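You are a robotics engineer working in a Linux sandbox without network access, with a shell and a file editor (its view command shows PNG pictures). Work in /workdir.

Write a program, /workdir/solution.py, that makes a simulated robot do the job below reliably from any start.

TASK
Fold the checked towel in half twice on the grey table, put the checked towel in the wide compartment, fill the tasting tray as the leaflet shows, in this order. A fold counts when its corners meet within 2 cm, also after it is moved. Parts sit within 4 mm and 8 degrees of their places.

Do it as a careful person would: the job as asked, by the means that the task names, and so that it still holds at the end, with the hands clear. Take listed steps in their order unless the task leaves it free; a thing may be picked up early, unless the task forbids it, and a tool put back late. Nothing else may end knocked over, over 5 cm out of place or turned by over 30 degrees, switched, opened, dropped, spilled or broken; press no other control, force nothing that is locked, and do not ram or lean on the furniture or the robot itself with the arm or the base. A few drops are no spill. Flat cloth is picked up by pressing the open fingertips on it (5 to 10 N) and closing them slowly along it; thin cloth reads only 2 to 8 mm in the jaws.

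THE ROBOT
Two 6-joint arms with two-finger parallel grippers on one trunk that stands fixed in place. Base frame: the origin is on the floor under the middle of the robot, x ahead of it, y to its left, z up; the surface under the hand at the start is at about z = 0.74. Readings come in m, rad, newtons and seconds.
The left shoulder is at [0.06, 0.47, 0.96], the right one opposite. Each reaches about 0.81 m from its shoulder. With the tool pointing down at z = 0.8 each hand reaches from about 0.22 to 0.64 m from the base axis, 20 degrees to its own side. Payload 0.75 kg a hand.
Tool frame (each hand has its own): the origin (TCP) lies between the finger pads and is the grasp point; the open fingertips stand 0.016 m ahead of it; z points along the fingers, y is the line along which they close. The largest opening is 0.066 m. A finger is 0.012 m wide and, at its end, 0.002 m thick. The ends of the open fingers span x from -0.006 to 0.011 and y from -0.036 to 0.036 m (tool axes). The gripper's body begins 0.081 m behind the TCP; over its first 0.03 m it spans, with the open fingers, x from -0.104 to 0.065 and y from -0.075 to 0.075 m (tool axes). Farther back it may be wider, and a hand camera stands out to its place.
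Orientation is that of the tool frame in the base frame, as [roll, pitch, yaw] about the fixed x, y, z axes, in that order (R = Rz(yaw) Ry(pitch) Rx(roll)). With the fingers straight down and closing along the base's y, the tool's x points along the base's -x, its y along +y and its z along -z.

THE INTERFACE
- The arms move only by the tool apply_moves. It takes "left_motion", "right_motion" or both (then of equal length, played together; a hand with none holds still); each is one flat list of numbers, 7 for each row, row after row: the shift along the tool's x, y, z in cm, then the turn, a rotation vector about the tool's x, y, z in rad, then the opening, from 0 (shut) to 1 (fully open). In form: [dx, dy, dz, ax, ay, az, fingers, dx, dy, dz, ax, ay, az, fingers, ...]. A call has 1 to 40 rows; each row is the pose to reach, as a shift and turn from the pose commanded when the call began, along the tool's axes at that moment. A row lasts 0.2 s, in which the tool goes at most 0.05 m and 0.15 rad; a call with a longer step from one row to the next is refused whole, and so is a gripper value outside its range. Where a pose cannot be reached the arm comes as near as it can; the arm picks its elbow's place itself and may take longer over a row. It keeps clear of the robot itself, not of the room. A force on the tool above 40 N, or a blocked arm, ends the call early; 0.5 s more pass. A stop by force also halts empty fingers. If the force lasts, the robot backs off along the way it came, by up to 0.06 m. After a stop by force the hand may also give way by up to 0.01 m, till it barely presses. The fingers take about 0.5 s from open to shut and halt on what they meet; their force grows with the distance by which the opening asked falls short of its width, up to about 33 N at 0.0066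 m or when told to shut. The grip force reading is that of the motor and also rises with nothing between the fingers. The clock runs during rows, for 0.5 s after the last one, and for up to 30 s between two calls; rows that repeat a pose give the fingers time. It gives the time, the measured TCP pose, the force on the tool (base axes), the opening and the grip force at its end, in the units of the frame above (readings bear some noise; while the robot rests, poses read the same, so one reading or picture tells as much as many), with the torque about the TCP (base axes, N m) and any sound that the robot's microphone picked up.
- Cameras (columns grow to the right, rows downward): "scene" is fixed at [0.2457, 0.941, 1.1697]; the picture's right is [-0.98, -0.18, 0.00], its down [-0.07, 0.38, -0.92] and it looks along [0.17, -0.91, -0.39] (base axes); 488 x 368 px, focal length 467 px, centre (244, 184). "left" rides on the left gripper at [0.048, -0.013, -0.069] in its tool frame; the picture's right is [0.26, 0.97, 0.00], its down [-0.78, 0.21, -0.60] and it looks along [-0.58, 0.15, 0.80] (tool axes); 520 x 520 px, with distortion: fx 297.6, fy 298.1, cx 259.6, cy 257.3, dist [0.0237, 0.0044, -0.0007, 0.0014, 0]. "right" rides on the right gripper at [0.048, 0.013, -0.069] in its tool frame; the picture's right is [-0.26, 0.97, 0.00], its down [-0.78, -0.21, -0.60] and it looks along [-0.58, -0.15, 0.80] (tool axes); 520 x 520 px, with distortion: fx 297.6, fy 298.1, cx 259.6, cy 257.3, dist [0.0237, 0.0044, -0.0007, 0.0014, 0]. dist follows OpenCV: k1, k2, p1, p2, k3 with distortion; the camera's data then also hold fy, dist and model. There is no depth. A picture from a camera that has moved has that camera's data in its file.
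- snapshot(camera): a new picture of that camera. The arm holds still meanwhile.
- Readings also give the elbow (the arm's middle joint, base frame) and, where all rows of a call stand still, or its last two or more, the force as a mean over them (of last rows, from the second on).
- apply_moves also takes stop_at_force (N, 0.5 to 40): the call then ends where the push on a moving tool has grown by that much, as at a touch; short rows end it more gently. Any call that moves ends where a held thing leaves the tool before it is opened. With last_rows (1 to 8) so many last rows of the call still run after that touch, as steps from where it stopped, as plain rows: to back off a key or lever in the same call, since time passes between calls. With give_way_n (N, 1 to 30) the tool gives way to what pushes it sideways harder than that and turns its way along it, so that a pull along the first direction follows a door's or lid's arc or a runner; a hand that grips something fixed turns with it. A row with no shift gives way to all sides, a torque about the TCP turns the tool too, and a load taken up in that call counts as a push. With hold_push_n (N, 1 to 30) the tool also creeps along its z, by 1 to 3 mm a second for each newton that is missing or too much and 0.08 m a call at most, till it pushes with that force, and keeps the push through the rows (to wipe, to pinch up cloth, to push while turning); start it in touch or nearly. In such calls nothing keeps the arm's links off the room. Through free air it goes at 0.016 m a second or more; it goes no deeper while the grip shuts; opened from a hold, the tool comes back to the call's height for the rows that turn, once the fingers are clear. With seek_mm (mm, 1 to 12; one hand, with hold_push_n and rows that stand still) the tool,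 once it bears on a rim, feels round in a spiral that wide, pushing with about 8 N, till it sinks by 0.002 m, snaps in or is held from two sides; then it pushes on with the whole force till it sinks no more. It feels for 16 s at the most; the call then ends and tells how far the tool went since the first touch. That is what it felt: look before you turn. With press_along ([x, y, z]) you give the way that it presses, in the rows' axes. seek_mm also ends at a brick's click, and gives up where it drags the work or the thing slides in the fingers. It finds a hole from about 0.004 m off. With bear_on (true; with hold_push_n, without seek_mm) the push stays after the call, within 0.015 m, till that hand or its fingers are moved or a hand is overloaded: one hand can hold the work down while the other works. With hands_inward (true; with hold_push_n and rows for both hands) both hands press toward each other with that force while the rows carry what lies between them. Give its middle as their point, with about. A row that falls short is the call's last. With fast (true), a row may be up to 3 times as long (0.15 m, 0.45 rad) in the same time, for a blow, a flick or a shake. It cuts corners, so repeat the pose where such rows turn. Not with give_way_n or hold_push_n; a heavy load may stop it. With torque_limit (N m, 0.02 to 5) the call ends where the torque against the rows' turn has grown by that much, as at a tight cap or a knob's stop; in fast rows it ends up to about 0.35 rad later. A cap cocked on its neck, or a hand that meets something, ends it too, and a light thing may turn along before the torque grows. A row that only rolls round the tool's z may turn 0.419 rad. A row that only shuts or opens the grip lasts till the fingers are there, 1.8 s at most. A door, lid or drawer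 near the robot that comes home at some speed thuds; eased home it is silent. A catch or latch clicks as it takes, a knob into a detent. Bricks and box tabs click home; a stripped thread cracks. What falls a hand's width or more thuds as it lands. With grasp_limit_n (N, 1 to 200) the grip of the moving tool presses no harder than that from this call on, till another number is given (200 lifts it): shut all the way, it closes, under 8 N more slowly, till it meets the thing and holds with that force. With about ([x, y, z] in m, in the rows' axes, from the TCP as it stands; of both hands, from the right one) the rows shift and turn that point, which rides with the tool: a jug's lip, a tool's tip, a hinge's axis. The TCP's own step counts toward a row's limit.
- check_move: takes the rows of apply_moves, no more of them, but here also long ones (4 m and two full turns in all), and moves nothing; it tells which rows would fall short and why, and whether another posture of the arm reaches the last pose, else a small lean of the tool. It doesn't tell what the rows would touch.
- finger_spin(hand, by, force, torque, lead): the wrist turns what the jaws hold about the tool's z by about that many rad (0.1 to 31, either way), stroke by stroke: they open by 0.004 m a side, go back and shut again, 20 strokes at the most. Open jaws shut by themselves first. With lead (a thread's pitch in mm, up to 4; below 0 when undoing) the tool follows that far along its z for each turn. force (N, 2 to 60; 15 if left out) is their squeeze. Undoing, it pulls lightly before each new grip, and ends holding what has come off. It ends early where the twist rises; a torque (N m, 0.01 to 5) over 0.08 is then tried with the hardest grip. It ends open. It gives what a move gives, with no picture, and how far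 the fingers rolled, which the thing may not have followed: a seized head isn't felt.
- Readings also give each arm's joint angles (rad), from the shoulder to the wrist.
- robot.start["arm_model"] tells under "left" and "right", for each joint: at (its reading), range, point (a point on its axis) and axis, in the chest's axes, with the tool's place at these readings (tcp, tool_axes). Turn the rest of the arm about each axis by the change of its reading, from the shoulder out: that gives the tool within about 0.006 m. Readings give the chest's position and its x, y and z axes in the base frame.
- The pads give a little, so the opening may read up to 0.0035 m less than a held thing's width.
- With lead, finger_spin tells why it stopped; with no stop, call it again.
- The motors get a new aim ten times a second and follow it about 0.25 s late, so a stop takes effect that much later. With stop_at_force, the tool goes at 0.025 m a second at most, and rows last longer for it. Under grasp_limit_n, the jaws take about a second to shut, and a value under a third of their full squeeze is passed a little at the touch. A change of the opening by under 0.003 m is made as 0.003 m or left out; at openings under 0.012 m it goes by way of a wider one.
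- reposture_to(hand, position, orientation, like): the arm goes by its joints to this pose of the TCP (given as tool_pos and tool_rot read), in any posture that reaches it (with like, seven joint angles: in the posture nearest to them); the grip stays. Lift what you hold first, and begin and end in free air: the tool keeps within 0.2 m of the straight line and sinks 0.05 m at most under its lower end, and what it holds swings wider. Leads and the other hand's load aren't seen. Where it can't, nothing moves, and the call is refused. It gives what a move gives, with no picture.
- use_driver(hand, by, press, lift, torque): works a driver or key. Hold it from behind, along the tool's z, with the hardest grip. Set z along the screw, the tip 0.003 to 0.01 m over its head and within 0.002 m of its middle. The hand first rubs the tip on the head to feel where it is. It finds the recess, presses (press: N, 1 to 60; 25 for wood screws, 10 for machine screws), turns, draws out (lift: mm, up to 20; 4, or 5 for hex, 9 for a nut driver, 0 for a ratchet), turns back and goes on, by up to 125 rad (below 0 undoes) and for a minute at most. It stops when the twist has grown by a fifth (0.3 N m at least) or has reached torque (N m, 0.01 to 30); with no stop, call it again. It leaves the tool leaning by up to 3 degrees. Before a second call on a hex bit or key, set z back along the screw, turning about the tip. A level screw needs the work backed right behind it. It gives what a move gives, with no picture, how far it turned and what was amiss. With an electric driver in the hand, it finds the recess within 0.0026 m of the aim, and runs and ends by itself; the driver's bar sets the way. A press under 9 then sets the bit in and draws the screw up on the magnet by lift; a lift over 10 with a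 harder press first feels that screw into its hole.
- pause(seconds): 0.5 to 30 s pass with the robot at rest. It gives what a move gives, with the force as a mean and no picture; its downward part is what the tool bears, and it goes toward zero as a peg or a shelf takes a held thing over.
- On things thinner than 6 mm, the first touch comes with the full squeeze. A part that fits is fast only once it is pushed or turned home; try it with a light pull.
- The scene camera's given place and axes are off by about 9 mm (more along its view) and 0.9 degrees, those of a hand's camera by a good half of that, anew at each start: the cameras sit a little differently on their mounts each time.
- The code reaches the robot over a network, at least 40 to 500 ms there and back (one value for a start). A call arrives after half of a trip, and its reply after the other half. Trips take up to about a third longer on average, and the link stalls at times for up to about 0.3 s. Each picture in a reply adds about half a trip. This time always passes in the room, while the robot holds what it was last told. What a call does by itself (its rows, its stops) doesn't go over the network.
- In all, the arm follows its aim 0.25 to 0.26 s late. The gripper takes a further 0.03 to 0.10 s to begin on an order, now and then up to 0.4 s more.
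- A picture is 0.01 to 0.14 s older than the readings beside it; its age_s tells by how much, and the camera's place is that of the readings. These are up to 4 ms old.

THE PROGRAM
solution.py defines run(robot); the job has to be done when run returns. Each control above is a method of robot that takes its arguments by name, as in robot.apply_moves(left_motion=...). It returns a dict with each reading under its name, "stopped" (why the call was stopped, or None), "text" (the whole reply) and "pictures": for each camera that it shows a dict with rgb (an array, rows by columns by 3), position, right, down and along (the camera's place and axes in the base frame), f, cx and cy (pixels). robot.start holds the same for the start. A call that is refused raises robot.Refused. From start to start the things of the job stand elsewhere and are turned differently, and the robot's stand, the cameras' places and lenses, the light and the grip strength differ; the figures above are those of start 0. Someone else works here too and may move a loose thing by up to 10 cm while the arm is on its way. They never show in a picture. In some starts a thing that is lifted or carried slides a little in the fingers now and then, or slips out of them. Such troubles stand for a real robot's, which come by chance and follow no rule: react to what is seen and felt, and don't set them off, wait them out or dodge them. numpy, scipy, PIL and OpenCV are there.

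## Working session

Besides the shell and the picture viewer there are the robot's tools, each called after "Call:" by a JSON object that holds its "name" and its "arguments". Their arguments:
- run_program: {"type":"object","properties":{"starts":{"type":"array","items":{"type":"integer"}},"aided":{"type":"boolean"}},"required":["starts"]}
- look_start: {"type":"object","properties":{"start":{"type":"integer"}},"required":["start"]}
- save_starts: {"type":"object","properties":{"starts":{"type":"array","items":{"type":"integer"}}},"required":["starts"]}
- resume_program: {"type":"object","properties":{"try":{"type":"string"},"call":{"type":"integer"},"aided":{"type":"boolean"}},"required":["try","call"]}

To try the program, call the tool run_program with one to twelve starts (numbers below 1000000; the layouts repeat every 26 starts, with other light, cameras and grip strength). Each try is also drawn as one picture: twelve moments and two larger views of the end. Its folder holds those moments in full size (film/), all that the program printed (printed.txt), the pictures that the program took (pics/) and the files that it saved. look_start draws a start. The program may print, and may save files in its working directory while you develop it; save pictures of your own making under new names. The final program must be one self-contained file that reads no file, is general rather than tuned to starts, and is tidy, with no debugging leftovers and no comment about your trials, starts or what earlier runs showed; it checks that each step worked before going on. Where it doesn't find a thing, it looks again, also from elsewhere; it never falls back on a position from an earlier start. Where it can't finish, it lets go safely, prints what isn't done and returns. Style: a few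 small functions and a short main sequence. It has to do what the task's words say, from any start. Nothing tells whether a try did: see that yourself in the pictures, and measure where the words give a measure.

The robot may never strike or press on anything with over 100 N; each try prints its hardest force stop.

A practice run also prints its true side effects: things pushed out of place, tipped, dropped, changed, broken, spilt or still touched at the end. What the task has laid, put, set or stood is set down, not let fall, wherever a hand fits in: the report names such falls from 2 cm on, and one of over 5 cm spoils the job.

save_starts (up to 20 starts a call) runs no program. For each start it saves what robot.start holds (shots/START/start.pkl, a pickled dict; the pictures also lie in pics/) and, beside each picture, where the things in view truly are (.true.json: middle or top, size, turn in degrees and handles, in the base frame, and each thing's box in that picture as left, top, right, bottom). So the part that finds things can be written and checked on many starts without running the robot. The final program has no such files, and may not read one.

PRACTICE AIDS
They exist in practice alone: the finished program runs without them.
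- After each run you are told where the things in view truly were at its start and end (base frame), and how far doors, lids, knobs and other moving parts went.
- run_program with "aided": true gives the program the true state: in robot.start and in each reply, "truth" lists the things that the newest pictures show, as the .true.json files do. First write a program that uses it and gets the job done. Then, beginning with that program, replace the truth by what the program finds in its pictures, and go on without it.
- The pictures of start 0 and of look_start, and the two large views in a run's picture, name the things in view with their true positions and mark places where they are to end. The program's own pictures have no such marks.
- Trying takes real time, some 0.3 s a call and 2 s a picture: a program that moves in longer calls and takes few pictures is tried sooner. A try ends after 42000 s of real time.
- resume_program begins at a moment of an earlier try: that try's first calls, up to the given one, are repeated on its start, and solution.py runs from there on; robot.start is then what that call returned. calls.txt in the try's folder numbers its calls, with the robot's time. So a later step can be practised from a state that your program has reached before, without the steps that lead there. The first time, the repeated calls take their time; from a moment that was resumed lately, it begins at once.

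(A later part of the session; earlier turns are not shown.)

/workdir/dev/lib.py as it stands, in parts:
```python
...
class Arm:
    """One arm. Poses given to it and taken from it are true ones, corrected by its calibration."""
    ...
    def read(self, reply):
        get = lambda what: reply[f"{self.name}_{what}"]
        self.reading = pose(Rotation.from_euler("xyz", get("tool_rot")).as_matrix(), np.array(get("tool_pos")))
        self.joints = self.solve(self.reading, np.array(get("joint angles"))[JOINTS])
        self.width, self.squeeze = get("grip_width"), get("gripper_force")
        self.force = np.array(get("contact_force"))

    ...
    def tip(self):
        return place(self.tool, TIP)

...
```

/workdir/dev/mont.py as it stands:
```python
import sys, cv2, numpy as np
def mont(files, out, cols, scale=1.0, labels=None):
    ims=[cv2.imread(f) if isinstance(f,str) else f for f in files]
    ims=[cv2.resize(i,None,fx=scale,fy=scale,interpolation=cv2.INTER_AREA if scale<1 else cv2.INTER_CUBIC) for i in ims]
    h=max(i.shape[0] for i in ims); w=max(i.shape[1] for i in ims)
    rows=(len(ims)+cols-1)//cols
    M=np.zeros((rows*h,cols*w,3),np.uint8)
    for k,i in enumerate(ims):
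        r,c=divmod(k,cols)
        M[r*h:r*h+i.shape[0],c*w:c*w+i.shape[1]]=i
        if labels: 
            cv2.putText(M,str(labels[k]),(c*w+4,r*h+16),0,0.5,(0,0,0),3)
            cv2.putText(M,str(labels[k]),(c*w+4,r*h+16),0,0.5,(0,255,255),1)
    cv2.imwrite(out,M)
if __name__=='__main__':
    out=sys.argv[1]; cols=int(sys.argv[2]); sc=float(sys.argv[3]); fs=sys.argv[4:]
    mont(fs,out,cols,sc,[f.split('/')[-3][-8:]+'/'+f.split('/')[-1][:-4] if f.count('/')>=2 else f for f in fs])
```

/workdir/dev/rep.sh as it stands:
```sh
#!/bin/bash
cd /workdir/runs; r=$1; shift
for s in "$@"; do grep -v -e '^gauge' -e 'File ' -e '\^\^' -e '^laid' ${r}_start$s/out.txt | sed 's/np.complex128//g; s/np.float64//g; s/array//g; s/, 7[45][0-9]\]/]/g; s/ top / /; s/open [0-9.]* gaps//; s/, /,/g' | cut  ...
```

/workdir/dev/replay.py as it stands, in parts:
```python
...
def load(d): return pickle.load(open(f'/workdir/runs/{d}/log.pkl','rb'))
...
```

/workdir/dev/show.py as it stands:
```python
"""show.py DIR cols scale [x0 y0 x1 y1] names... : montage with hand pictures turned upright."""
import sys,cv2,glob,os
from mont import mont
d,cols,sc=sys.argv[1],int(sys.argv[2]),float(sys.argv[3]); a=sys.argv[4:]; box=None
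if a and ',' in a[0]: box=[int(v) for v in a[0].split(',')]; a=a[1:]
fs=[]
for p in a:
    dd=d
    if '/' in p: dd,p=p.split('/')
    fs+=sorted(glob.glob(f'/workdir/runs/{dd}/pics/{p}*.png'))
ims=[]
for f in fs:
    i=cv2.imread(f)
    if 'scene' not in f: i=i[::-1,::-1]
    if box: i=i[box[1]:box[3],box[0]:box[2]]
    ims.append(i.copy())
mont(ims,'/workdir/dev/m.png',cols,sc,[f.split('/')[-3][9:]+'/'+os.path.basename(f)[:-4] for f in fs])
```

Call:
{"name": "run_program", "arguments": {"starts": [0,1,2,4,7,8,10,11,12,16,3,9], "aided": true}}

```text
start 0: the program ran to its end; ended at 103 s after 61 calls; force stops 4, the hardest at 51 N; side effects: market towel is still touched; picture: runs/015_start0/film.png
truly, at the start (base frame, m): checked towel middle [0.386, 0.019, 0.741], its own corners [[0.231, -0.188, 0.741], [0.532, -0.186, 0.741], [0.535, 0.216, 0.741], [0.233, 0.214, 0.742]], 100% lying open; grey table top [0.585, -0.05, 0.74], turned -90.0 degrees; wide compartment top [0.41, -0.396, 0.748], turned -90.0 degrees; honey pot middle [0.7, 0.238, 0.77], turned 88.0 degrees; honey dipper middle [0.509, 0.302, 0.803], turned -83.0 degrees; pot lid middle [0.434, 0.385, 0.753], turned 16.0 degrees; pale honey jar middle [0.325, 0.314, 0.765], turned 99.0 degrees; amber honey jar middle [0.415, 0.292, 0.765], turned 18.0 degrees; dark honey jar middle [0.494, 0.485, 0.765], turned 90.0 degrees; tasting tray middle [0.41, -0.355, 0.755], turned -90.0 degrees; dipper stand middle [0.509, 0.302, 0.755], turned -83.0 degrees
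truly, at the end (base frame, m): checked towel middle [0.336, 0.003, 0.742], its own corners [[0.422, -0.196, 0.741], [0.429, -0.19, 0.744], [0.387, 0.202, 0.742], [0.381, 0.196, 0.741]], 52% lying open; grey table top [0.585, -0.05, 0.74], turned -90.0 degrees; wide compartment top [0.41, -0.396, 0.748], turned -90.0 degrees; honey pot middle [0.7, 0.238, 0.77], turned 88.0 degrees; honey dipper middle [0.509, 0.302, 0.803], turned -83.0 degrees; pot lid middle [0.434, 0.385, 0.753], turned 16.0 degrees; pale honey jar middle [0.325, 0.314, 0.765], turned 99.0 degrees; amber honey jar middle [0.415, 0.292, 0.765], turned 18.0 degrees; dark honey jar middle [0.494, 0.485, 0.765], turned 90.0 degrees; dipper stand middle [0.509, 0.302, 0.755], turned -83.0 degrees

start 1: the program ran to its end; ended at 89 s after 54 calls; force stops 2, the hardest at 52 N; side effects: none; picture: runs/015_start1/film.png
truly, at the start (base frame, m): checked towel middle [0.48, 0.02, 0.741], its own corners [[0.328, -0.19, 0.741], [0.629, -0.183, 0.741], [0.625, 0.22, 0.741], [0.324, 0.213, 0.742]], 100% lying open; grey table top [0.585, -0.05, 0.74], turned -90.0 degrees; wide compartment top [0.41, -0.396, 0.748], turned -90.0 degrees; honey pot middle [0.614, 0.449, 0.77], turned -18.0 degrees; honey dipper middle [0.644, 0.265, 0.803], turned -70.0 degrees; pot lid middle [0.452, 0.298, 0.753], turned -119.0 degrees; pale honey jar middle [0.333, 0.37, 0.765], turned 72.0 degrees; amber honey jar middle [0.756, 0.31, 0.765], turned 130.0 degrees; dark honey jar middle [0.284, 0.282, 0.765], turned 132.0 degrees; tasting tray middle [0.41, -0.355, 0.755], turned -90.0 degrees; folded teal t-shirt middle [0.44, 1.047, 0.771], turned -89.0 degrees
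truly, at the end (base frame, m): checked towel middle [0.357, -0.062, 0.747], its own corners [[0.47, -0.127, 0.761], [0.404, 0.035, 0.745], [0.43, 0.045, 0.741], [0.403, 0.078, 0.741]], 33% lying open; grey table top [0.585, -0.05, 0.74], turned -90.0 degrees; wide compartment top [0.41, -0.396, 0.748], turned -90.0 degrees; honey pot middle [0.614, 0.449, 0.77], turned -18.0 degrees; honey dipper middle [0.644, 0.265, 0.803], turned -70.0 degrees; pot lid middle [0.452, 0.298, 0.753], turned -119.0 degrees; amber honey jar middle [0.756, 0.31, 0.765], turned 130.0 degrees; dark honey jar middle [0.284, 0.282, 0.765], turned 132.0 degrees; tasting tray middle [0.41, -0.355, 0.755], turned -90.0 degrees; dipper stand middle [0.644, 0.265, 0.755], turned -70.0 degrees

start 2: the program ran to its end; ended at 96 s after 54 calls; force stops 4, the hardest at 52 N; side effects: none; picture: runs/015_start2/film.png
truly, at the start (base frame, m): checked towel middle [0.42, 0.031, 0.741], its own corners [[0.262, -0.174, 0.741], [0.563, -0.177, 0.741], [0.572, 0.226, 0.741], [0.27, 0.229, 0.742]], 100% lying open; grey table top [0.585, -0.05, 0.74], turned -90.0 degrees; wide compartment top [0.41, -0.396, 0.748], turned -90.0 degrees; honey pot middle [0.365, 0.304, 0.77], turned -171.0 degrees; honey dipper middle [0.666, 0.231, 0.803], turned -117.0 degrees; pot lid middle [0.309, 0.447, 0.753], turned 61.0 degrees; pale honey jar middle [0.483, 0.307, 0.765], turned 149.0 degrees; amber honey jar middle [0.667, 0.34, 0.765], turned 56.0 degrees; dark honey jar middle [0.457, 0.492, 0.765], turned 52.0 degrees; tasting tray middle [0.41, -0.355, 0.755], turned -90.0 degrees; folded teal t-shirt middle [0.44, 1.047, 0.771], turned -89.0 degrees; folded teal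 t-shirt middle [0.432, 1.05, 0.75], turned -91.0 degrees
truly, at the end (base frame, m): checked towel middle [0.347, 0.011, 0.742], its own corners [[0.412, -0.198, 0.741], [0.424, -0.191, 0.743], [0.419, 0.212, 0.741], [0.413, 0.203, 0.741]], 53% lying open; grey table top [0.585, -0.05, 0.74], turned -90.0 degrees; wide compartment top [0.41, -0.397, 0.748], turned -90.0 degrees; honey pot middle [0.365, 0.304, 0.77], turned -171.0 degrees; honey dipper middle [0.666, 0.231, 0.803], turned -117.0 degrees; pot lid middle [0.309, 0.447, 0.753], turned 61.0 degrees; pale honey jar middle [0.483, 0.307, 0.765], turned 149.0 degrees; amber honey jar middle [0.667, 0.34, 0.765], turned 56.0 degrees; dark honey jar middle [0.457, 0.492, 0.765], turned 52.0 degrees; tasting tray middle [0.41, -0.356, 0.755], turned -90.0 degrees; dipper stand middle [0.666, 0.231, 0.755], turned -117.0 degrees

start 4: the program ran to its end; ended at 112 s after 60 calls; force stops 1, the hardest at 43 N; side effects: none; picture: runs/015_start4/film.png
truly, at the start (base frame, m): checked towel middle [0.462, 0.022, 0.741], its own corners [[0.3, -0.18, 0.741], [0.601, -0.188, 0.741], [0.617, 0.215, 0.741], [0.316, 0.223, 0.742]], 100% lying open; grey table top [0.585, -0.05, 0.74], turned -90.0 degrees; wide compartment top [0.41, -0.396, 0.748], turned -90.0 degrees; honey pot middle [0.474, 0.424, 0.77], turned -62.0 degrees; honey dipper middle [0.674, 0.144, 0.803], turned -103.0 degrees; pot lid middle [0.487, 0.31, 0.753], turned 34.0 degrees; pale honey jar middle [0.394, 0.392, 0.765], turned -95.0 degrees; amber honey jar middle [0.397, 0.304, 0.765], turned -113.0 degrees; dark honey jar middle [0.296, 0.408, 0.765], turned -2.0 degrees; dipper stand middle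 [0.674, 0.144, 0.755], turned -103.0 degrees; tasting tray middle [0.41, -0.355, 0.755], turned -90.0 degrees
truly, at the end (base frame, m): checked towel middle [0.363, -0.115, 0.753], its own corners [[0.4, -0.205, 0.741], [0.426, -0.071, 0.746], [0.445, -0.026, 0.741], [0.39, 0.03, 0.741]], 28% lying open; grey table top [0.585, -0.05, 0.74], turned -90.0 degrees; wide compartment top [0.411, -0.404, 0.748], turned -89.0 degrees; honey pot middle [0.474, 0.424, 0.77], turned -62.0 degrees; honey dipper middle [0.674, 0.144, 0.803], turned -103.0 degrees; pot lid middle [0.487, 0.31, 0.753], turned 34.0 degrees; pale honey jar middle [0.394, 0.392, 0.765], turned -95.0 degrees; amber honey jar middle [0.397, 0.304, 0.765], turned -113.0 degrees; dark honey jar middle [0.296, 0.408, 0.765], turned -2.0 degrees; tasting tray middle [0.41, -0.363, 0.755], turned -89.0 degrees; tray leaflet middle [0.728, -0.188, 0.873], turned -89.0 degrees; dipper stand middle [0.674, 0.144, 0.755], turned -103.0 degrees

start 7: the program ran to its end; ended at 80 s after 45 calls; force stops 0; side effects: none; picture: runs/015_start7/film.png
truly, at the start (base frame, m): checked towel middle [0.385, 0.02, 0.741], its own corners [[0.222, -0.181, 0.741], [0.523, -0.191, 0.741], [0.541, 0.211, 0.741], [0.24, 0.221, 0.742]], 100% lying open; grey table top [0.585, -0.05, 0.74], turned -90.0 degrees; wide compartment top [0.41, -0.396, 0.748], turned -90.0 degrees; honey pot middle [0.682, 0.295, 0.77], turned -131.0 degrees; honey dipper middle [0.577, 0.281, 0.803], turned -73.0 degrees; pot lid middle [0.525, 0.463, 0.753], turned 140.0 degrees; pale honey jar middle [0.265, 0.456, 0.765], turned -29.0 degrees; amber honey jar middle [0.281, 0.349, 0.765], turned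 -156.0 degrees; dark honey jar middle [0.52, 0.371, 0.765], turned 172.0 degrees; tasting tray middle [0.41, -0.355, 0.755], turned -90.0 degrees; tray leaflet middle [0.746, -0.07, 0.873], turned -106.0 degrees; folded teal t-shirt middle [0.44, 1.047, 0.771], turned -89.0 degrees; folded teal t-shirt middle [0.432, 1.05, 0.75], turned -91.0 degrees
truly, at the end (base frame, m): checked towel middle [0.391, -0.044, 0.747], its own corners [[0.387, -0.205, 0.741], [0.386, -0.206, 0.741], [0.575, 0.083, 0.741], [0.293, 0.113, 0.742]], 58% lying open; grey table top [0.585, -0.05, 0.74], turned -90.0 degrees; wide compartment top [0.41, -0.396, 0.748], turned -90.0 degrees; honey pot middle [0.682, 0.295, 0.77], turned -131.0 degrees; honey dipper middle [0.577, 0.281, 0.803], turned -73.0 degrees; pot lid middle [0.525, 0.463, 0.753], turned 140.0 degrees; pale honey jar middle [0.265, 0.456, 0.765], turned -29.0 degrees; amber honey jar middle [0.281, 0.349, 0.765], turned -156.0 degrees; dark honey jar middle [0.52, 0.371, 0.765], turned 172.0 degrees; tasting tray middle [0.41, -0.355, 0.755], turned -90.0 degrees; dipper stand middle [0.577, 0.281, 0.755], turned -73.0 degrees

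start 8: the program ran to its end; ended at 89 s after 56 calls; force stops 1, the hardest at 45 N; side effects: none; picture: runs/015_start8/film.png
truly, at the start (base frame, m): checked towel middle [0.38, 0.028, 0.741], its own corners [[0.225, -0.179, 0.741], [0.526, -0.177, 0.741], [0.529, 0.225, 0.741], [0.227, 0.223, 0.742]], 100% lying open; grey table top [0.585, -0.05, 0.74], turned -90.0 degrees; wide compartment top [0.41, -0.396, 0.748], turned -90.0 degrees; honey pot middle [0.63, 0.374, 0.77], turned 82.0 degrees; honey dipper middle [0.668, 0.259, 0.803], turned -72.0 degrees; pot lid middle [0.385, 0.382, 0.753], turned -141.0 degrees; pale honey jar middle [0.503, 0.323, 0.765], turned 35.0 degrees; amber honey jar middle [0.291, 0.337, 0.765], turned -97.0 degrees; dark honey jar middle [0.299, 0.424, 0.765], turned 160.0 degrees; tasting tray middle [0.41, -0.355, 0.755], turned -90.0 degrees; folded teal t-shirt middle [0.44, 1.047, 0.771], turned -89.0 degrees; folded teal t-shirt middle [0.432, 1.05, 0.75], turned -91.0 degrees
truly, at the end (base frame, m): checked towel middle [0.359, -0.07, 0.746], its own corners [[0.494, -0.134, 0.741], [0.415, 0.026, 0.744], [0.417, 0.051, 0.743], [0.413, 0.062, 0.741]], 35% lying open; grey table top [0.585, -0.05, 0.74], turned -90.0 degrees; wide compartment top [0.41, -0.396, 0.748], turned -90.0 degrees; honey pot middle [0.63, 0.374, 0.77], turned 82.0 degrees; honey dipper middle [0.668, 0.259, 0.803], turned -72.0 degrees; pot lid middle [0.385, 0.382, 0.753], turned -141.0 degrees; pale honey jar middle [0.503, 0.323, 0.765], turned 35.0 degrees; amber honey jar middle [0.291, 0.337, 0.765], turned -97.0 degrees; dark honey jar middle [0.299, 0.424, 0.765], turned 160.0 degrees; tasting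 tray middle [0.41, -0.355, 0.755], turned -90.0 degrees; dipper stand middle [0.668, 0.259, 0.755], turned -72.0 degrees

start 10: the program ran to its end; ended at 94 s after 55 calls; force stops 2, the hardest at 53 N; side effects: none; picture: runs/015_start10/film.png
truly, at the start (base frame, m): checked towel middle [0.452, 0.021, 0.741], its own corners [[0.284, -0.176, 0.741], [0.585, -0.193, 0.741], [0.613, 0.209, 0.741], [0.312, 0.226, 0.742]], 100% lying open; grey table top [0.585, -0.05, 0.74], turned -90.0 degrees; wide compartment top [0.41, -0.396, 0.748], turned -90.0 degrees; honey pot middle [0.518, 0.412, 0.77], turned 23.0 degrees; honey dipper middle [0.709, 0.218, 0.803], turned -79.0 degrees; pot lid middle [0.411, 0.337, 0.753], turned -27.0 degrees; pale honey jar middle [0.432, 0.421, 0.765], turned -64.0 degrees; amber honey jar middle [0.3, 0.295, 0.765], turned 69.0 degrees; dark honey jar middle [0.354, 0.461, 0.765], turned -122.0 degrees; tasting tray middle [0.41, -0.355, 0.755], turned -90.0 degrees
truly, at the end (base frame, m): checked towel middle [0.354, -0.098, 0.746], its own corners [[0.459, -0.17, 0.752], [0.426, -0.007, 0.744], [0.423, 0.019, 0.742], [0.421, 0.014, 0.741]], 30% lying open; grey table top [0.585, -0.05, 0.74], turned -90.0 degrees; wide compartment top [0.41, -0.396, 0.748], turned -90.0 degrees; honey pot middle [0.518, 0.412, 0.77], turned 23.0 degrees; honey dipper middle [0.709, 0.218, 0.803], turned -79.0 degrees; pot lid middle [0.411, 0.337, 0.753], turned -27.0 degrees; pale honey jar middle [0.432, 0.421, 0.765], turned -64.0 degrees; amber honey jar middle [0.3, 0.295, 0.765], turned 69.0 degrees; dark honey jar middle [0.354, 0.461, 0.765], turned -122.0 degrees; tasting tray middle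 [0.41, -0.355, 0.755], turned -90.0 degrees; dipper stand middle [0.709, 0.218, 0.755], turned -79.0 degrees; tray leaflet middle [0.76, -0.054, 0.873], turned -89.0 degrees

start 11: the program ran to its end; ended at 153 s after 92 calls; force stops 2, the hardest at 46 N; side effects: none; picture: runs/015_start11/film.png
truly, at the start (base frame, m): checked towel middle [0.427, 0.018, 0.741], its own corners [[0.266, -0.185, 0.741], [0.568, -0.191, 0.741], [0.581, 0.211, 0.741], [0.28, 0.217, 0.742]], 100% lying open; grey table top [0.585, -0.05, 0.74], turned -90.0 degrees; wide compartment top [0.41, -0.396, 0.748], turned -90.0 degrees; honey pot middle [0.707, 0.265, 0.77], turned 35.0 degrees; honey dipper middle [0.589, 0.307, 0.803], turned -94.0 degrees; pot lid middle [0.451, 0.29, 0.753], turned -8.0 degrees; pale honey jar middle [0.381, 0.463, 0.765], turned -114.0 degrees; amber honey jar middle [0.36, 0.35, 0.765], turned 134.0 degrees; dark honey jar middle [0.257, 0.417, 0.765], turned 152.0 degrees; dipper stand middle [0.589, 0.307, 0.755], turned -94.0 degrees; tasting tray middle [0.41, -0.355, 0.755], turned -90.0 degrees; tray leaflet middle [0.73, -0.164, 0.873], turned -95.0 degrees
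truly, at the end (base frame, m): checked towel middle [0.405, -0.39, 0.754], its own corners [[0.31, -0.33, 0.754], [0.304, -0.327, 0.749], [0.321, -0.315, 0.766], [0.327, -0.312, 0.77]], 27% lying open; grey table top [0.585, -0.05, 0.74], turned -90.0 degrees; wide compartment top [0.412, -0.413, 0.748], turned -88.0 degrees; honey pot middle [0.707, 0.265, 0.77], turned 35.0 degrees; honey dipper middle [0.589, 0.307, 0.803], turned -94.0 degrees; pot lid middle [0.451, 0.29, 0.753], turned -8.0 degrees; pale honey jar middle [0.381, 0.463, 0.765], turned -114.0 degrees; amber honey jar middle [0.36, 0.35, 0.765], turned 134.0 degrees; dark honey jar middle [0.257, 0.417, 0.765], turned 152.0 degrees; tasting tray middle [0.411, -0.372, 0.755], turned -88.0 degrees; dipper stand middle [0.589, 0.307, 0.755], turned -94.0 degrees

start 12: the program ran to its end; ended at 102 s after 65 calls; force stops 4, the hardest at 61 N; side effects: none; picture: runs/015_start12/film.png
truly, at the start (base frame, m): checked towel middle [0.43, 0.017, 0.741], its own corners [[0.268, -0.185, 0.741], [0.569, -0.193, 0.741], [0.585, 0.209, 0.741], [0.284, 0.217, 0.742]], 100% lying open; grey table top [0.585, -0.05, 0.74], turned -90.0 degrees; wide compartment top [0.41, -0.396, 0.748], turned -90.0 degrees; honey pot middle [0.705, 0.286, 0.77], turned -153.0 degrees; honey dipper middle [0.655, 0.168, 0.803], turned -121.0 degrees; pot lid middle [0.473, 0.356, 0.753], turned 59.0 degrees; pale honey jar middle [0.351, 0.438, 0.765], turned 7.0 degrees; amber honey jar middle [0.562, 0.395, 0.765], turned -128.0 degrees; dark honey jar middle [0.337, 0.318, 0.765], turned -52.0 degrees; tasting tray middle [0.41, -0.355, 0.755], turned -90.0 degrees; dipper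 stand middle [0.655, 0.168, 0.755], turned -121.0 degrees
truly, at the end (base frame, m): checked towel middle [0.338, 0.008, 0.742], its own corners [[0.375, -0.206, 0.741], [0.376, -0.202, 0.743], [0.437, 0.191, 0.742], [0.436, 0.186, 0.741]], 52% lying open; grey table top [0.585, -0.05, 0.74], turned -90.0 degrees; wide compartment top [0.41, -0.397, 0.748], turned -90.0 degrees; honey pot middle [0.705, 0.286, 0.77], turned -153.0 degrees; honey dipper middle [0.655, 0.168, 0.803], turned -121.0 degrees; pot lid middle [0.473, 0.356, 0.753], turned 59.0 degrees; pale honey jar middle [0.351, 0.438, 0.765], turned 7.0 degrees; amber honey jar middle [0.562, 0.395, 0.765], turned -128.0 degrees; dark honey jar middle [0.337, 0.318, 0.765], turned -52.0 degrees; tasting tray middle [0.41, -0.356, 0.755], turned -90.0 degrees; dipper stand middle [0.655, 0.168, 0.755], turned -121.0 degrees; tray leaflet middle [0.756, -0.189, 0.873], turned -91.0 degrees

start 16: the program ran to its end; ended at 102 s after 58 calls; force stops 2, the hardest at 47 N; side effects: none; picture: runs/015_start16/film.png
truly, at the start (base frame, m): checked towel middle [0.42, 0.031, 0.741], its own corners [[0.262, -0.174, 0.741], [0.563, -0.177, 0.741], [0.572, 0.226, 0.741], [0.27, 0.229, 0.742]], 100% lying open; grey table top [0.585, -0.05, 0.74], turned -90.0 degrees; wide compartment top [0.41, -0.396, 0.748], turned -90.0 degrees; honey pot middle [0.335, 0.293, 0.77], turned -9.0 degrees; honey dipper middle [0.671, 0.173, 0.803], turned -52.0 degrees; pot lid middle [0.465, 0.32, 0.753], turned -61.0 degrees; pale honey jar middle [0.68, 0.457, 0.765], turned -27.0 degrees; amber honey jar middle [0.389, 0.493, 0.765], turned 122.0 degrees; dark honey jar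 middle [0.316, 0.402, 0.765], turned 35.0 degrees; dipper stand middle [0.671, 0.173, 0.755], turned -52.0 degrees; tasting tray middle [0.41, -0.355, 0.755], turned -90.0 degrees
truly, at the end (base frame, m): checked towel middle [0.352, -0.063, 0.747], its own corners [[0.479, -0.07, 0.742], [0.419, 0.029, 0.743], [0.422, 0.04, 0.741], [0.403, 0.063, 0.741]], 34% lying open; grey table top [0.585, -0.05, 0.74], turned -90.0 degrees; wide compartment top [0.41, -0.397, 0.748], turned -90.0 degrees; honey pot middle [0.335, 0.293, 0.77], turned -9.0 degrees; honey dipper middle [0.671, 0.173, 0.803], turned -52.0 degrees; pot lid middle [0.465, 0.32, 0.753], turned -61.0 degrees; pale honey jar middle [0.68, 0.457, 0.765], turned -27.0 degrees; amber honey jar middle [0.389, 0.493, 0.765], turned 122.0 degrees; tasting tray middle [0.41, -0.356, 0.755], turned -90.0 degrees; dipper stand middle [0.671, 0.173, 0.755], turned -52.0 degrees; tray leaflet middle [0.746, -0.191, 0.873], turned -79.0 degrees

start 3: the program ran to its end; ended at 114 s after 61 calls; force stops 0; side effects: none; picture: runs/015_start3/film.png
truly, at the start (base frame, m): checked towel middle [0.488, 0.018, 0.741], its own corners [[0.335, -0.191, 0.741], [0.637, -0.185, 0.741], [0.634, 0.217, 0.741], [0.333, 0.212, 0.742]], 100% lying open; grey table top [0.635, -0.05, 0.74], turned -90.0 degrees; wide compartment top [0.46, -0.396, 0.748], turned -90.0 degrees; honey pot middle [0.486, 0.451, 0.77], turned 77.0 degrees; honey dipper middle [0.536, 0.269, 0.803], turned -107.0 degrees; pot lid middle [0.63, 0.417, 0.753], turned 37.0 degrees; pale honey jar middle [0.763, 0.255, 0.765], turned -23.0 degrees; amber honey jar middle [0.444, 0.35, 0.765], turned -157.0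 degrees; dark honey jar middle [0.79, 0.327, 0.765], turned 4.0 degrees; dipper stand middle [0.536, 0.269, 0.755], turned -107.0 degrees; tasting tray middle [0.46, -0.355, 0.755], turned -90.0 degrees
truly, at the end (base frame, m): checked towel middle [0.4, -0.102, 0.747], its own corners [[0.376, -0.22, 0.767], [0.464, 0.002, 0.754], [0.481, 0.0, 0.741], [0.454, 0.026, 0.741]], 30% lying open; grey table top [0.635, -0.05, 0.74], turned -90.0 degrees; wide compartment top [0.461, -0.403, 0.748], turned -89.0 degrees; honey pot middle [0.486, 0.451, 0.77], turned 77.0 degrees; honey dipper middle [0.536, 0.269, 0.803], turned -107.0 degrees; pot lid middle [0.63, 0.417, 0.753], turned 37.0 degrees; pale honey jar middle [0.763, 0.255, 0.765], turned -23.0 degrees; amber honey jar middle [0.444, 0.35, 0.765], turned -157.0 degrees; dark honey jar middle [0.79, 0.327, 0.765], turned 4.0 degrees; dipper stand middle [0.536, 0.269, 0.755], turned -107.0 degrees; tasting tray middle [0.46, -0.362, 0.755], turned -89.0 degrees

start 9: the program ran to its end; ended at 169 s after 82 calls; force stops 2, the hardest at 55 N; side effects: market towel is still touched; picture: runs/015_start9/film.png
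truly, at the start (base frame, m): checked towel middle [0.492, 0.026, 0.741], its own corners [[0.342, -0.185, 0.741], [0.644, -0.175, 0.741], [0.635, 0.227, 0.741], [0.334, 0.217, 0.742]], 100% lying open; grey table top [0.635, -0.05, 0.74], turned -90.0 degrees; wide compartment top [0.46, -0.396, 0.748], turned -90.0 degrees; honey pot middle [0.457, 0.305, 0.77], turned 117.0 degrees; honey dipper middle [0.745, 0.237, 0.803], turned -91.0 degrees; pot lid middle [0.557, 0.351, 0.753], turned 171.0 degrees; pale honey jar middle [0.63, 0.435, 0.765], turned 59.0 degrees; amber honey jar middle [0.382, 0.456, 0.765], turned -79.0 degrees; dark honey jar middle [0.334, 0.383, 0.765], turned -154.0 degrees; tasting tray middle [0.46, -0.355, 0.755], turned -90.0 degrees; dipper stand middle [0.745, 0.237, 0.755], turned -91.0 degrees
truly, at the end (base frame, m): checked towel middle [0.469, -0.312, 0.801], its own corners [[0.424, -0.245, 0.775], [0.42, -0.244, 0.766], [0.397, -0.274, 0.765], [0.438, -0.298, 0.765]], 15% lying open; grey table top [0.635, -0.05, 0.74], turned -90.0 degrees; wide compartment top [0.462, -0.414, 0.748], turned -88.0 degrees; honey pot middle [0.457, 0.305, 0.77], turned 117.0 degrees; honey dipper middle [0.745, 0.237, 0.803], turned -91.0 degrees; amber honey jar middle [0.382, 0.456, 0.765], turned -79.0 degrees; dark honey jar middle [0.334, 0.383, 0.765], turned -154.0 degrees; tasting tray middle [0.461, -0.373, 0.755], turned -88.0 degrees; tray leaflet middle [0.782, -0.237, 0.873], turned -83.0 degrees; dipper stand middle [0.745, 0.237, 0.755], turned -91.0 degrees
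```

```bash
cd /workdir/dev; ./rep.sh 015 0 1 2 4 7 8 10 11 12 16 3 9 | grep -v -e '^top' -e '^left end' -e '^hang' -e '^over' -e '^$' | cut -c1-150
```

```text
0 ((0,0.004),(0.05,0.004,1,0.07,0),('spine',0.04,0.008,0.9,0.09))
 pinch [([0,0,2],10),([1,2,3],10)] -> [(0.0021,[0,0,2],8),(0.0023,[1,4,2],7)]
fold1 55.4 0.756  [9,8,402,402,408,396] | [[418,-197],[425,-191],[419,211],[413,205]]
tilt 0
 stop stopped in row 3 (right hand): the force on the to [0.0566]
 pinch [([1,1,23],9)] -> [(0.0,[2,-32,20],-5)]
again 72.9 0.756  [9,8,402,402,408,396] | [[418,-197],[425,-191],[419,211],[413,205]]
 stop stopped in row 3 (right hand): the force on the to [0.0568]
 pinch [([2,2,24],8)] -> [(0.0,[3,-32,21],-5)]
  carry 0.17 None [0.0]
  carry 0.014 None [0.0]
down 97.8 0.756  [9,8,402,402,408,396] | [[418,-197],[425,-191],[419,211],[413,205]]
s,gauge,tray,*v[1])
    move({R: pose(aim(-5,0),xyz(left-.12j-.03,.89))},{R: 1}); L.look(); R.look(); shot(robot,'fold2')
    reply = play({arm: between(arm.goal,goal,count) + [goal] for arm,goal in goals.items()},openings,**options)
    commands = arm.commands(path + path[-1:] * (count - len(path)))
    raise Failed(f"the {self.name} arm cannot reach a pose")
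<run_path>.Failed: the right arm cannot reach a pose
1 ((-0.001,0.006),(0.05,0.0055,1,0.07,25),('spine',0.03,0.008,0.8,0.17))
 pinch [([0,0,2],12),([4,2,2],9)] -> [(0.0022,[2,-2,2],10),(0.0022,[3,5,2],8)]
fold1 52.6 0.756  [7,8,401,402,407,396] | [[420,-195],[425,-190],[420,212],[414,206]]
tilt 15
 stop stopped in row 6 (right hand): the force on the to [0.038]
 pinch [([6,10,13],9)] -> [(0.0036,[7,-28,6],7)]
down 81.5 0.783  [172,42,217,30,178,47] | [[470,-128,760],[407,33],[430,45],[403,78]]
fold2 86.7 0.782  [175,42,216,28,177,43] | [[470,-127,761],[404,35],[430,45],[403,78]]
2 ((0.001,0.002),(0.043,0.004,0.9,0.07,25),('end',0.05,0.008,1,0.23))
 pinch [([3,-1,0],10),([2,1,1],10)] -> [(0.0019,[4,-3,0],8),(0.0022,[2,3,1],9)]
fold1 57.9 0.756  [14,10,401,403,410,394] | [[412,-198],[424,-191],[419,212],[413,203]]
tilt 15
 stop stopped in row 3 (right hand): the force on the to [0.0509]
 pinch [([4,3,23],9)] -> [(0.0,[6,-28,25],1)]
again 77.5 0.756  [14,10,401,403,410,394] | [[412,-198],[424,-191],[419,212],[413,203]]
 stop stopped in row 3 (right hand): the force on the to [0.0523]
 pinch [([6,4,23],7)] -> [(0.0,[5,-27,20],-4)]
  carry 0.17 None [0.0]
    carry(goals,mid,[(goal-.095j,.105,0,(15j+lean)/2),(goal-.025j,.04,0,lean),(goal-.004j,.014,0,lean)],give=-1j); L.look(); shot(robot,'down')
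    r = play({a: p[1:]+p[-1:] for a,p in paths.items()})
    commands = arm.commands(path + path[-1:] * (count - len(path)))
    raise Failed(f"the {self.name} arm cannot reach a pose")
<run_path>.Failed: the right arm cannot reach a pose
4 ((0,0.004),(0.05,0.007,1,0.055,25),('crease',0.04,0.008,0.9,0.12))
 pinch [([3,-2,4],10),([2,2,1],11)] -> [(0.002,[5,-5,4],7),(0.002,[2,2,1],10)]
fold1 62.0 0.756  [18,10,401,401,411,391] | [[412,-199],[427,-189],[412,212],[413,202]]
tilt 18
 pinch [([6,4,23],8)] -> [(0.0024,[4,-2,3],7)]
again 80.8 0.759  [35,10,396,374,406,364] | [[412,-214],[428,-182],[414,192],[415,182]]
 pinch [([1,7,8],11)] -> [(0.0018,[5,-1,6],8)]
down 104.0 0.802  [135,78,234,50,183,106] | [[400,-205],[424,-72],[446,-27],[391,29]]
fold2 109.6 0.802  [136,78,235,49,184,107] | [[400,-205],[426,-71],[445,-26],[390,30]]
7 ((-0.001,0.006),(0.036,0.0055,0.85,0.07,25),('twist',0.04,0.008,0.9,0.07))
 pinch [([3,-2,0],8),([5,4,0],13)] -> [(0.0,[3,-2,0],6),(0.0021,[6,8,0],8)]
  carry 0.02 None [0.0,0.0021]
RETRY ['left']
  carry 0.003 None [0.0,0.0021]
retry 49.0 0.765  [259,301,402,399,493,484] | [[245,-187],[504,-206],[564,189],[264,215]]
 pinch [([4,-2,0],11),([5,2,0],12)] -> [(0.0,[4,-3,-1],6),(0.0024,[5,3,0],6)]
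  carry 0.01 None [0.0,0.0024]
fold1 76.2 0.78  [1,283,331,345,343,332] | [[387,-205],[386,-206],[575,83],[293,113]]
8 ((0.001,0.002),(0.05,0.0055,1,0.055,0),('end',0.05,0.01,1,0.23))
 pinch [([2,0,2],12),([1,1,1],9)] -> [(0.0024,[3,-3,2],10),(0.0024,[0,2,1],9)]
fold1 55.9 0.755  [17,13,401,397,413,385] | [[414,-198],[421,-182],[407,215],[414,203]]
tilt 0
 pinch [([1,1,22],10)] -> [(0.0038,[6,-3,3],11)]
down 82.0 0.78  [178,11,213,29,201,40] | [[493,-136],[416,24],[417,51],[413,62]]
fold2 86.7 0.778  [178,11,212,25,200,36] | [[494,-134],[415,26],[417,51],[413,62]]
10 ((0,0.004),(0.043,0.0055,0.9,0.07,25),('spine',0.05,0.01,1,0.17))
 pinch [([5,-3,3],9),([2,3,2],10)] -> [(0.0022,[7,-4,3],7),(0.0021,[4,4,2],7)]
fold1 52.7 0.756  [12,5,402,399,407,394] | [[410,-198],[419,-190],[424,209],[423,204]]
tilt 18
 stop stopped in row 4 (right hand): the force on the to [0.0428]
 pinch [([2,5,17],9)] -> [(0.0073,[-1,-21,4],2)]
down 85.9 0.771  [168,5,191,27,196,23] | [[457,-175],[426,-9],[424,18],[422,13]]
fold2 91.5 0.771  [166,5,188,26,192,21] | [[459,-170],[426,-7],[423,19],[421,14]]
11 ((-0.001,0.006),(0.05,0.004,1,0.055,25),('twist',0.03,0.008,0.8,0.09))
 pinch [([1,-1,2],11),([3,2,2],9)] -> [(0.0022,[2,-2,2],10),(0.0022,[2,6,2],9)]
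fold1 55.7 0.756  [11,7,402,403,409,396] | [[412,-198],[421,-192],[421,211],[419,204]]
tilt 21
 stop stopped in row 7 (right hand): the force on the to [0.0339]
 pinch [([4,5,22],2)] -> [(0.0019,[3,-27,6],4)]
again 79.8 0.756  [7,6,383,395,389,389] | [[403,-190],[408,-196],[424,199],[421,193]]
 pinch [([0,0,2],4)] -> [(0.0045,[4,-2,6],10)]
down 103.1 0.796  [10,5,66,72,71,66] | [[404,-92],[407,-92],[426,-24],[423,-29]]
fold2 109.5 0.768  [19,6,23,15,24,17] | [[405,-24],[414,-14],[426,-24],[423,-29]]
twisted 124.4 0.768  [19,6,23,17,24,19] | [[309,-21],[298,-11],[310,1],[315,-2]]
 pinch [([1,-1,2],10)] -> [(0.0067,[4,-5,5],13)]
end 152.8 0.781  [8,7,29,26,22,34] | [[310,-330],[304,-327],[321,-315,766],[327,-312,770]]
12 ((0.001,0.002),(0.036,0.004,0.85,0.055,25),('crease',0.03,0.008,0.8,0.23))
 pinch [([4,-2,2],12),([1,1,-1],11)] -> [(0.0,[5,-3,2],7),(0.0018,[1,3,-1],8)]
  carry 0.02 None [0.0,0.0018]
RETRY ['left']
  carry 0.003 None [0.0,0.0018]
retry 40.5 0.766  [257,300,403,402,494,484] | [[289,-185],[546,-206],[610,191],[311,218]]
 pinch [([3,0,2],12),([2,2,0],11)] -> [(0.0025,[5,-3,2],10),(0.0025,[4,5,0],8)]
fold1 68.9 0.756  [4,5,396,397,401,392] | [[375,-206],[376,-202],[437,191],[436,186]]
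tilt 9
 stop stopped in row 3 (right hand): the force on the to [0.0444]
 pinch [([4,6,23],7)] -> [(0.0,[0,-21,20],-3)]
again 86.3 0.756  [4,5,396,397,401,392] | [[375,-206],[376,-202],[437,191],[436,186]]
 stop stopped in row 3 (right hand): the force on the to [0.0481]
 pinch [([3,3,23],7)] -> [(0.0,[0,-22,24],-2)]
  carry 0.17 None [0.0]
    carry(goals,mid,[(goal-.095j,.105,0,(15j+lean)/2),(goal-.025j,.04,0,lean),(goal-.004j,.014,0,lean)],give=-1j); L.look(); shot(robot,'down')
    r = play({a: p[1:]+p[-1:] for a,p in paths.items()})
    commands = arm.commands(path + path[-1:] * (count - len(path)))
    raise Failed(f"the {self.name} arm cannot reach a pose")
<run_path>.Failed: the right arm cannot reach a pose
16 ((0,0.004),(0.043,0.007,0.9,0.07,0),('end',0.04,0.008,0.9,0.23))
 stop stopped in row 13 (left hand): the held thing left [0.0027,0.003]
 pinch [([5,-4,3],9),([3,1,1],11)] -> [(0.0021,[5,-5,3],1),(0.0021,[4,2,1],1)]
fold1 64.1 0.756  [15,5,403,398,406,395] | [[409,-195],[422,-187],[420,211],[415,208]]
tilt 0
 stop stopped in row 6 (right hand): the force on the to [0.0387]
 pinch [([3,7,10],7)] -> [(0.0042,[4,-24,5],7)]
down 93.5 0.779  [113,29,153,16,124,40] | [[475,-72],[421,28],[422,40],[403,63]]
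fold2 99.3 0.777  [115,29,153,11,123,37] | [[479,-70],[419,29],[422,40],[403,63]]
3 ((-0.001,0.006),(0.05,0.0055,1,0.07,15),('spine',0.03,0.01,0.8,0.09))
 pinch [([1,-1,2],11),([1,1,1],12)] -> [(0.0049,[3,-4,2],9),(0.0023,[0,4,1],10)]
fold1 60.0 0.756  [13,10,401,402,408,395] | [[463,-195],[474,-189],[470,213],[462,206]]
tilt 12
 pinch [([2,10,11],10)] -> [(0.0022,[-1,-6,3],7)]
again 80.4 0.757  [2,10,390,395,395,390] | [[461,-213],[460,-213],[468,182],[459,177]]
 pinch [([1,4,8],11)] -> [(0.0022,[-1,-3,3],5)]
down 104.9 0.777  [175,38,259,70,245,90] | [[375,-220,766],[453,-63],[482,0],[454,26]]
fold2 110.7 0.78  [239,37,259,21,245,29] | [[376,-220,767],[464,2],[481,0],[454,26]]
9 ((0,0.004),(0.043,0.0055,0.9,0.055,15),('spine',0.04,0.008,0.9,0.17))
 stop stopped in row 12 (left hand): the held thing left [0.0071,0.0075]
 pinch [([1,0,1],11),([3,2,3],13)] -> [(0.002,[3,-2,1],1),(0.002,[2,4,3],0)]
fold1 67.6 0.757  [13,8,403,401,407,397] | [[459,-197],[471,-191],[472,210],[464,206]]
tilt 21
 stop stopped in row 7 (right hand): the force on the to [0.0292]
 pinch [([5,9,14],8)] -> [(0.0,[4,-25,5],1)]
again 96.5 0.756  [11,9,403,403,407,399] | [[458,-206],[469,-202],[474,201],[465,197]]
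 pinch [([0,1,2],11)] -> [(0.0041,[6,0,6],11)]
down 124.5 0.784  [36,9,60,33,66,30] | [[455,-24,784],[481,-10,763],[488,15],[480,11]]
down2 127.6 0.784  [35,9,61,35,67,32] | [[465,-1,784],[492,13,765],[500,39],[491,35]]
fold2 134.5 0.774  [23,8,30,19,36,16] | [[477,15],[495,19],[500,38],[492,35]]
 pinch [([2,0,1],11)] -> [(0.0048,[-7,7,5],13)]
    r = play({a: p[1:]+p[-1:] for a,p in paths.items()})
    reply = arm.robot.apply_moves(**{f"{arm.name}_motion": arm.rows(part[:,:6],part[:,6])
                                     for arm,part in parts.items()},**options)
    r = getattr(s.r,name)(**kw)
Refused: row 2 steps farther than a row can; nothing moved
```

```bash
cd /workdir/dev
cat replay.py | head -40; cat > roll.py <<'E'
import pickle,sys,glob,numpy as np
sys.path.insert(0,'/workdir/dev'); import lib as S
class R0: pass
for d in sorted(glob.glob('/workdir/runs/01[345]_start*')):
    try: log=pickle.load(open(d+'/log.pkl','rb'))
    except Exception as e: continue
    r=R0(); r.start=log[0][1]; arms={n:S.Arm(r,n) for n in('left','right')}
    cal=[e[2] for e in log if e[0]=='keep' and e[1]=='calib'][0]
    for n in arms: arms[n].offsets=cal[n][0]
    ms=[e for e in log if e[0]=='apply_moves']
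    k=[i for i,e in enumerate(ms) if e[1].get('hold_push_n')][0]
    out=[]
    for n,a in arms.items():
        row=[]
        for e in (ms[k-2],ms[k-1],ms[k],ms[k+1]):
            a.read(e[2]); T=a.tool; y=T[:3,1]*np.sign(T[0,1]); row.append(round(np.degrees(y[2]),1))
        w=min(ms[k+j][2][n+'_grip_width'] for j in (1,2,3))
        a.read(ms[k][2])
        out.append(f"{n[0]} far-up {row} F {a.force[2]:.0f} z {1000*(a.tip[2]-.74):.1f} w {w:.4f}")
    print(d[-11:].ljust(12),' | '.join(out).replace('np.float64','').replace('(','').replace(')',''))
E
python3 roll.py
```

```text
import pickle, numpy as np, lib
from lib import *
class Rb: pass
def load(d): return pickle.load(open(f'/workdir/runs/{d}/log.pkl','rb'))
def replay(d):
    log=load(d); r=Rb(); r.start=log[0][1]
    arms={n:Arm(r,n) for n in('left','right')}; views=[]
    for e in log[1:]:
        if e[0]=='keep':
            if e[1]=='calib':
                for n,(o,m) in e[2].items(): arms[n].offsets,arms[n].remount=o,m
                for v in views: v.update()
        elif e[0]=='snapshot':
            n=e[1]['camera']
            if n in arms:
                v=View(e[2]['pictures'][n],arms[n]); v.truth={t['name']:t for t in e[2].get('truth',[])}; v.n=e[3]; views.append(v)
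        elif 'time' in e[2]:
            for a in arms.values(): a.read(e[2])
    return log,arms,views
def kept(log,tag): return [e[2] for e in log if e[0]=='keep' and e[1]==tag]
/013_start0  l far-up [-0.0, 0.1, 0.1, 0.2] F 11 z 4.0 w 0.0023 | r far-up [-0.5, 0.0, 0.1, 0.3] F 11 z 2.2 w 0.0023
/013_start1  l far-up [-0.4, 0.1, 0.2, 0.4] F 11 z 3.4 w 0.0022 | r far-up [0.2, -0.0, 0.3, 0.8] F 9 z 3.9 w 0.0022
013_start10  l far-up [0.1, 0.1, 0.1, 0.2] F 10 z 4.3 w 0.0019 | r far-up [0.0, 0.3, 0.3, 0.6] F 9 z 4.3 w 0.0021
013_start11  l far-up [-0.3, -0.1, 0.2, 0.3] F 11 z 2.2 w 0.0019 | r far-up [0.1, 0.7, 0.9, 1.1] F 12 z 3.9 w 0.0019
013_start12  l far-up [-0.2, 0.7, 0.9, 1.0] F 12 z 3.9 w 0.0023 | r far-up [0.2, -0.1, 0.1, -0.1] F 9 z 0.8 w 0.0023
013_start16  l far-up [-0.6, 0.5, 0.7, 0.6] F 11 z 3.0 w 0.0021 | r far-up [0.2, 0.8, 0.9, 0.9] F 13 z 2.9 w 0.0018
/013_start2  l far-up [-0.2, 0.4, 0.6, 0.7] F 9 z 1.6 w 0.0019 | r far-up [-0.5, -0.1, 0.1, 0.5] F 10 z 2.5 w 0.0019
/013_start3  l far-up [0.1, 0.2, 0.4, 1.2] F 9 z 1.8 w 0.0020 | r far-up [0.1, 0.8, 1.1, 1.4] F 11 z 4.0 w 0.0016
/013_start4  l far-up [0.0, 0.1, 0.7, 1.4] F 10 z 3.8 w 0.0020 | r far-up [0.1, 0.2, 0.4, 0.8] F 11 z 2.7 w 0.0020
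/013_start7  l far-up [0.2, -0.2, 0.2, 0.4] F 8 z 0.9 w 0.0021 | r far-up [0.1, 0.1, 0.3, 0.7] F 9 z 1.4 w 0.0024
/013_start8  l far-up [0.2, 0.2, 0.2, 0.7] F 10 z 3.0 w 0.0024 | r far-up [-0.0, 0.2, 0.3, 0.2] F 9 z 2.6 w 0.0024
/013_start9  l far-up [0.1, 0.4, 0.6, 0.9] F 11 z 2.9 w 0.0024 | r far-up [-0.1, 0.4, 0.7, 0.7] F 12 z 3.3 w 0.0020
/014_start0  l far-up [0.0, 0.3, 0.3, 0.3] F 9 z 4.7 w 0.0023 | r far-up [-0.0, 0.0, 0.3, 0.3] F 10 z 2.6 w 0.0021
/014_start1  l far-up [0.1, 0.2, 0.5, 0.9] F 10 z 2.8 w 0.0031 | r far-up [-0.2, 0.2, 0.4, 0.4] F 10 z 1.9 w 0.0020
014_start10  l far-up [-0.1, 0.5, 0.5, 0.7] F 10 z 4.7 w 0.0021 | r far-up [0.1, -0.0, 0.5, 0.8] F 10 z 2.5 w 0.0021
014_start11  l far-up [0.2, 0.0, 0.4, 0.4] F 8 z 2.8 w 0.0022 | r far-up [0.1, -0.3, 0.2, 0.5] F 10 z 2.8 w 0.0019
014_start12  l far-up [0.0, 0.4, 0.9, 0.9] F 12 z 4.3 w 0.0021 | r far-up [-0.4, 0.3, 0.1, 0.2] F 8 z 2.2 w 0.0021
014_start16  l far-up [-0.3, -0.1, 0.3, 0.8] F 10 z 2.8 w 0.0021 | r far-up [0.0, 0.4, 0.5, 0.7] F 10 z 3.9 w 0.0021
/014_start2  l far-up [0.0, 0.0, 0.6, 0.9] F 8 z 1.6 w 0.0000 | r far-up [-0.3, 0.1, 0.4, 0.4] F 12 z 2.9 w 0.0019
/014_start3  l far-up [0.2, 0.1, 0.4, 0.5] F 10 z 2.0 w 0.0022 | r far-up [-0.1, -0.2, 0.2, 1.0] F 10 z 3.6 w 0.0022
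/014_start4  l far-up [0.2, 0.0, 0.3, 0.3] F 11 z 4.4 w 0.0020 | r far-up [-0.1, 0.1, 0.2, 0.2] F 11 z 3.5 w 0.0020
/014_start7  l far-up [0.4, -0.1, 0.2, 0.4] F 9 z 0.8 w 0.0021 | r far-up [0.2, -0.5, -0.2, 0.5] F 8 z 1.4 w 0.0021
/014_start8  l far-up [0.2, 0.1, 0.1, 0.5] F 10 z 2.9 w 0.0022 | r far-up [-0.2, 0.2, 0.2, 0.5] F 11 z 2.5 w 0.0019
/014_start9  l far-up [0.1, 0.0, 0.5, 0.7] F 10 z 2.7 w 0.0020 | r far-up [-0.1, 0.2, 0.4, 0.4] F 11 z 4.4 w 0.0017
/015_start0  l far-up [0.2, 0.2, 0.2, 0.2] F 10 z 3.5 w 0.0021 | r far-up [0.1, 0.2, 0.4, 0.3] F 10 z 3.6 w 0.0023
/015_start1  l far-up [-0.2, -0.1, 0.3, 0.6] F 12 z 3.2 w 0.0022 | r far-up [0.1, 0.1, 0.4, 0.6] F 9 z 3.1 w 0.0022
015_start10  l far-up [-0.1, 0.2, 0.9, 1.2] F 9 z 3.9 w 0.0022 | r far-up [0.2, -0.1, 0.3, 0.4] F 10 z 3.1 w 0.0021
015_start11  l far-up [-0.2, 0.2, 0.3, 0.4] F 11 z 2.7 w 0.0022 | r far-up [-0.1, 0.3, 0.6, 0.8] F 9 z 3.4 w 0.0022
015_start12  l far-up [0.0, 0.7, 1.1, 1.4] F 12 z 3.2 w 0.0000 | r far-up [-0.1, -0.1, 0.1, 0.4] F 11 z 0.5 w 0.0018
015_start16  l far-up [0.1, 0.4, 0.8, 0.9] F 9 z 4.1 w 0.0021 | r far-up [0.0, 0.5, 0.7, 0.9] F 11 z 2.2 w 0.0021
/015_start2  l far-up [-0.0, -0.1, 0.3, 0.4] F 10 z 1.2 w 0.0019 | r far-up [-0.4, -0.2, 0.3, 0.6] F 10 z 1.6 w 0.0022
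/015_start3  l far-up [0.2, -0.3, 0.2, 0.9] F 11 z 2.8 w 0.0020 | r far-up [0.1, -0.1, 0.2, 0.3] F 12 z 2.0 w 0.0023
/015_start4  l far-up [-0.3, 0.4, 0.7, 1.1] F 10 z 4.9 w 0.0020 | r far-up [-0.3, -0.1, 0.1, 0.5] F 11 z 2.4 w 0.0020
/015_start7  l far-up [0.1, 0.3, 0.7, 0.8] F 8 z 1.2 w 0.0000 | r far-up [0.3, 0.3, 0.6, 1.1] F 13 z 0.7 w 0.0021
/015_start8  l far-up [-0.2, 0.2, 0.3, 0.5] F 12 z 3.0 w 0.0024 | r far-up [0.2, -0.1, 0.1, 0.1] F 9 z 2.0 w 0.0022
/015_start9  l far-up [-0.2, -0.2, 0.2, 0.5] F 11 z 1.7 w 0.0020 | r far-up [-0.2, 0.7, 0.9, 0.8] F 13 z 3.6 w 0.0020
```

```bash
cd /workdir/dev; ls ../runs/015_start11/pics/*.png | xargs -n1 basename | tail -22 | tr '\n' ' '; tail -8 ../runs/015_start11/out.txt | cut -c1-200; grep -i -B1 -A1 'stop' ../runs/015_start11/calls.txt | cut -c1-160 | tail; python3 show.py 015_start11 4 0.8 05[5-9]_[lr] 06*_[lr] 07*_[lr] 08*_[lr] 09*_[lr]
```

```text
020_right.png 023_left.png 024_right.png 038_scene.png 040_left.png 041_right.png 058_scene.png 068_left.png 069_scene.png 073_left.png 074_scene.png 079_left.png 080_right.png 081_scene.png 090_right.png 091_scene.png 093_right.png 102_left.png 103_scene.png 105_scene.png 109_right.png 110_scene.png left end (0.37-0.03j) 0.009
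down 103.1 top 0.796 open 0.27 gaps [10, 5, 66, 72, 71, 66] | [[404, -92, 747], [407, -92, 757], [426, -24, 742], [423, -29, 741]]
fold2 109.5 top 0.768 open 0.27 gaps [19, 6, 23, 15, 24, 17] | [[405, -24, 755], [414, -14, 741], [426, -24, 743], [423, -29, 741]]
twisted 124.4 top 0.768 open 0.28 gaps [19, 6, 23, 17, 24, 19] | [[309, -21, 753], [298, -11, 741], [310, 1, 743], [315, -2, 741]]
 pinch [([1, -1, 2], 10)] -> [(0.0067, [4, -5, 5], 13)]
over 144.5 top 0.85 open 0.22 gaps [9, 5, 27, 25, 23, 30] | [[312, -294, 766], [304, -292, 762], [321, -273, 763], [325, -270, 761]]
laid 147.1 top 0.789 open 0.25 gaps [13, 7, 28, 26, 21, 34] | [[310, -332, 760], [304, -327, 749], [321, -315, 766], [327, -312, 770]]
end 152.8 top 0.781 open 0.27 gaps [8, 7, 29, 26, 22, 34] | [[310, -330, 754], [304, -327, 749], [321, -315, 766], [327, -312, 770]]
```

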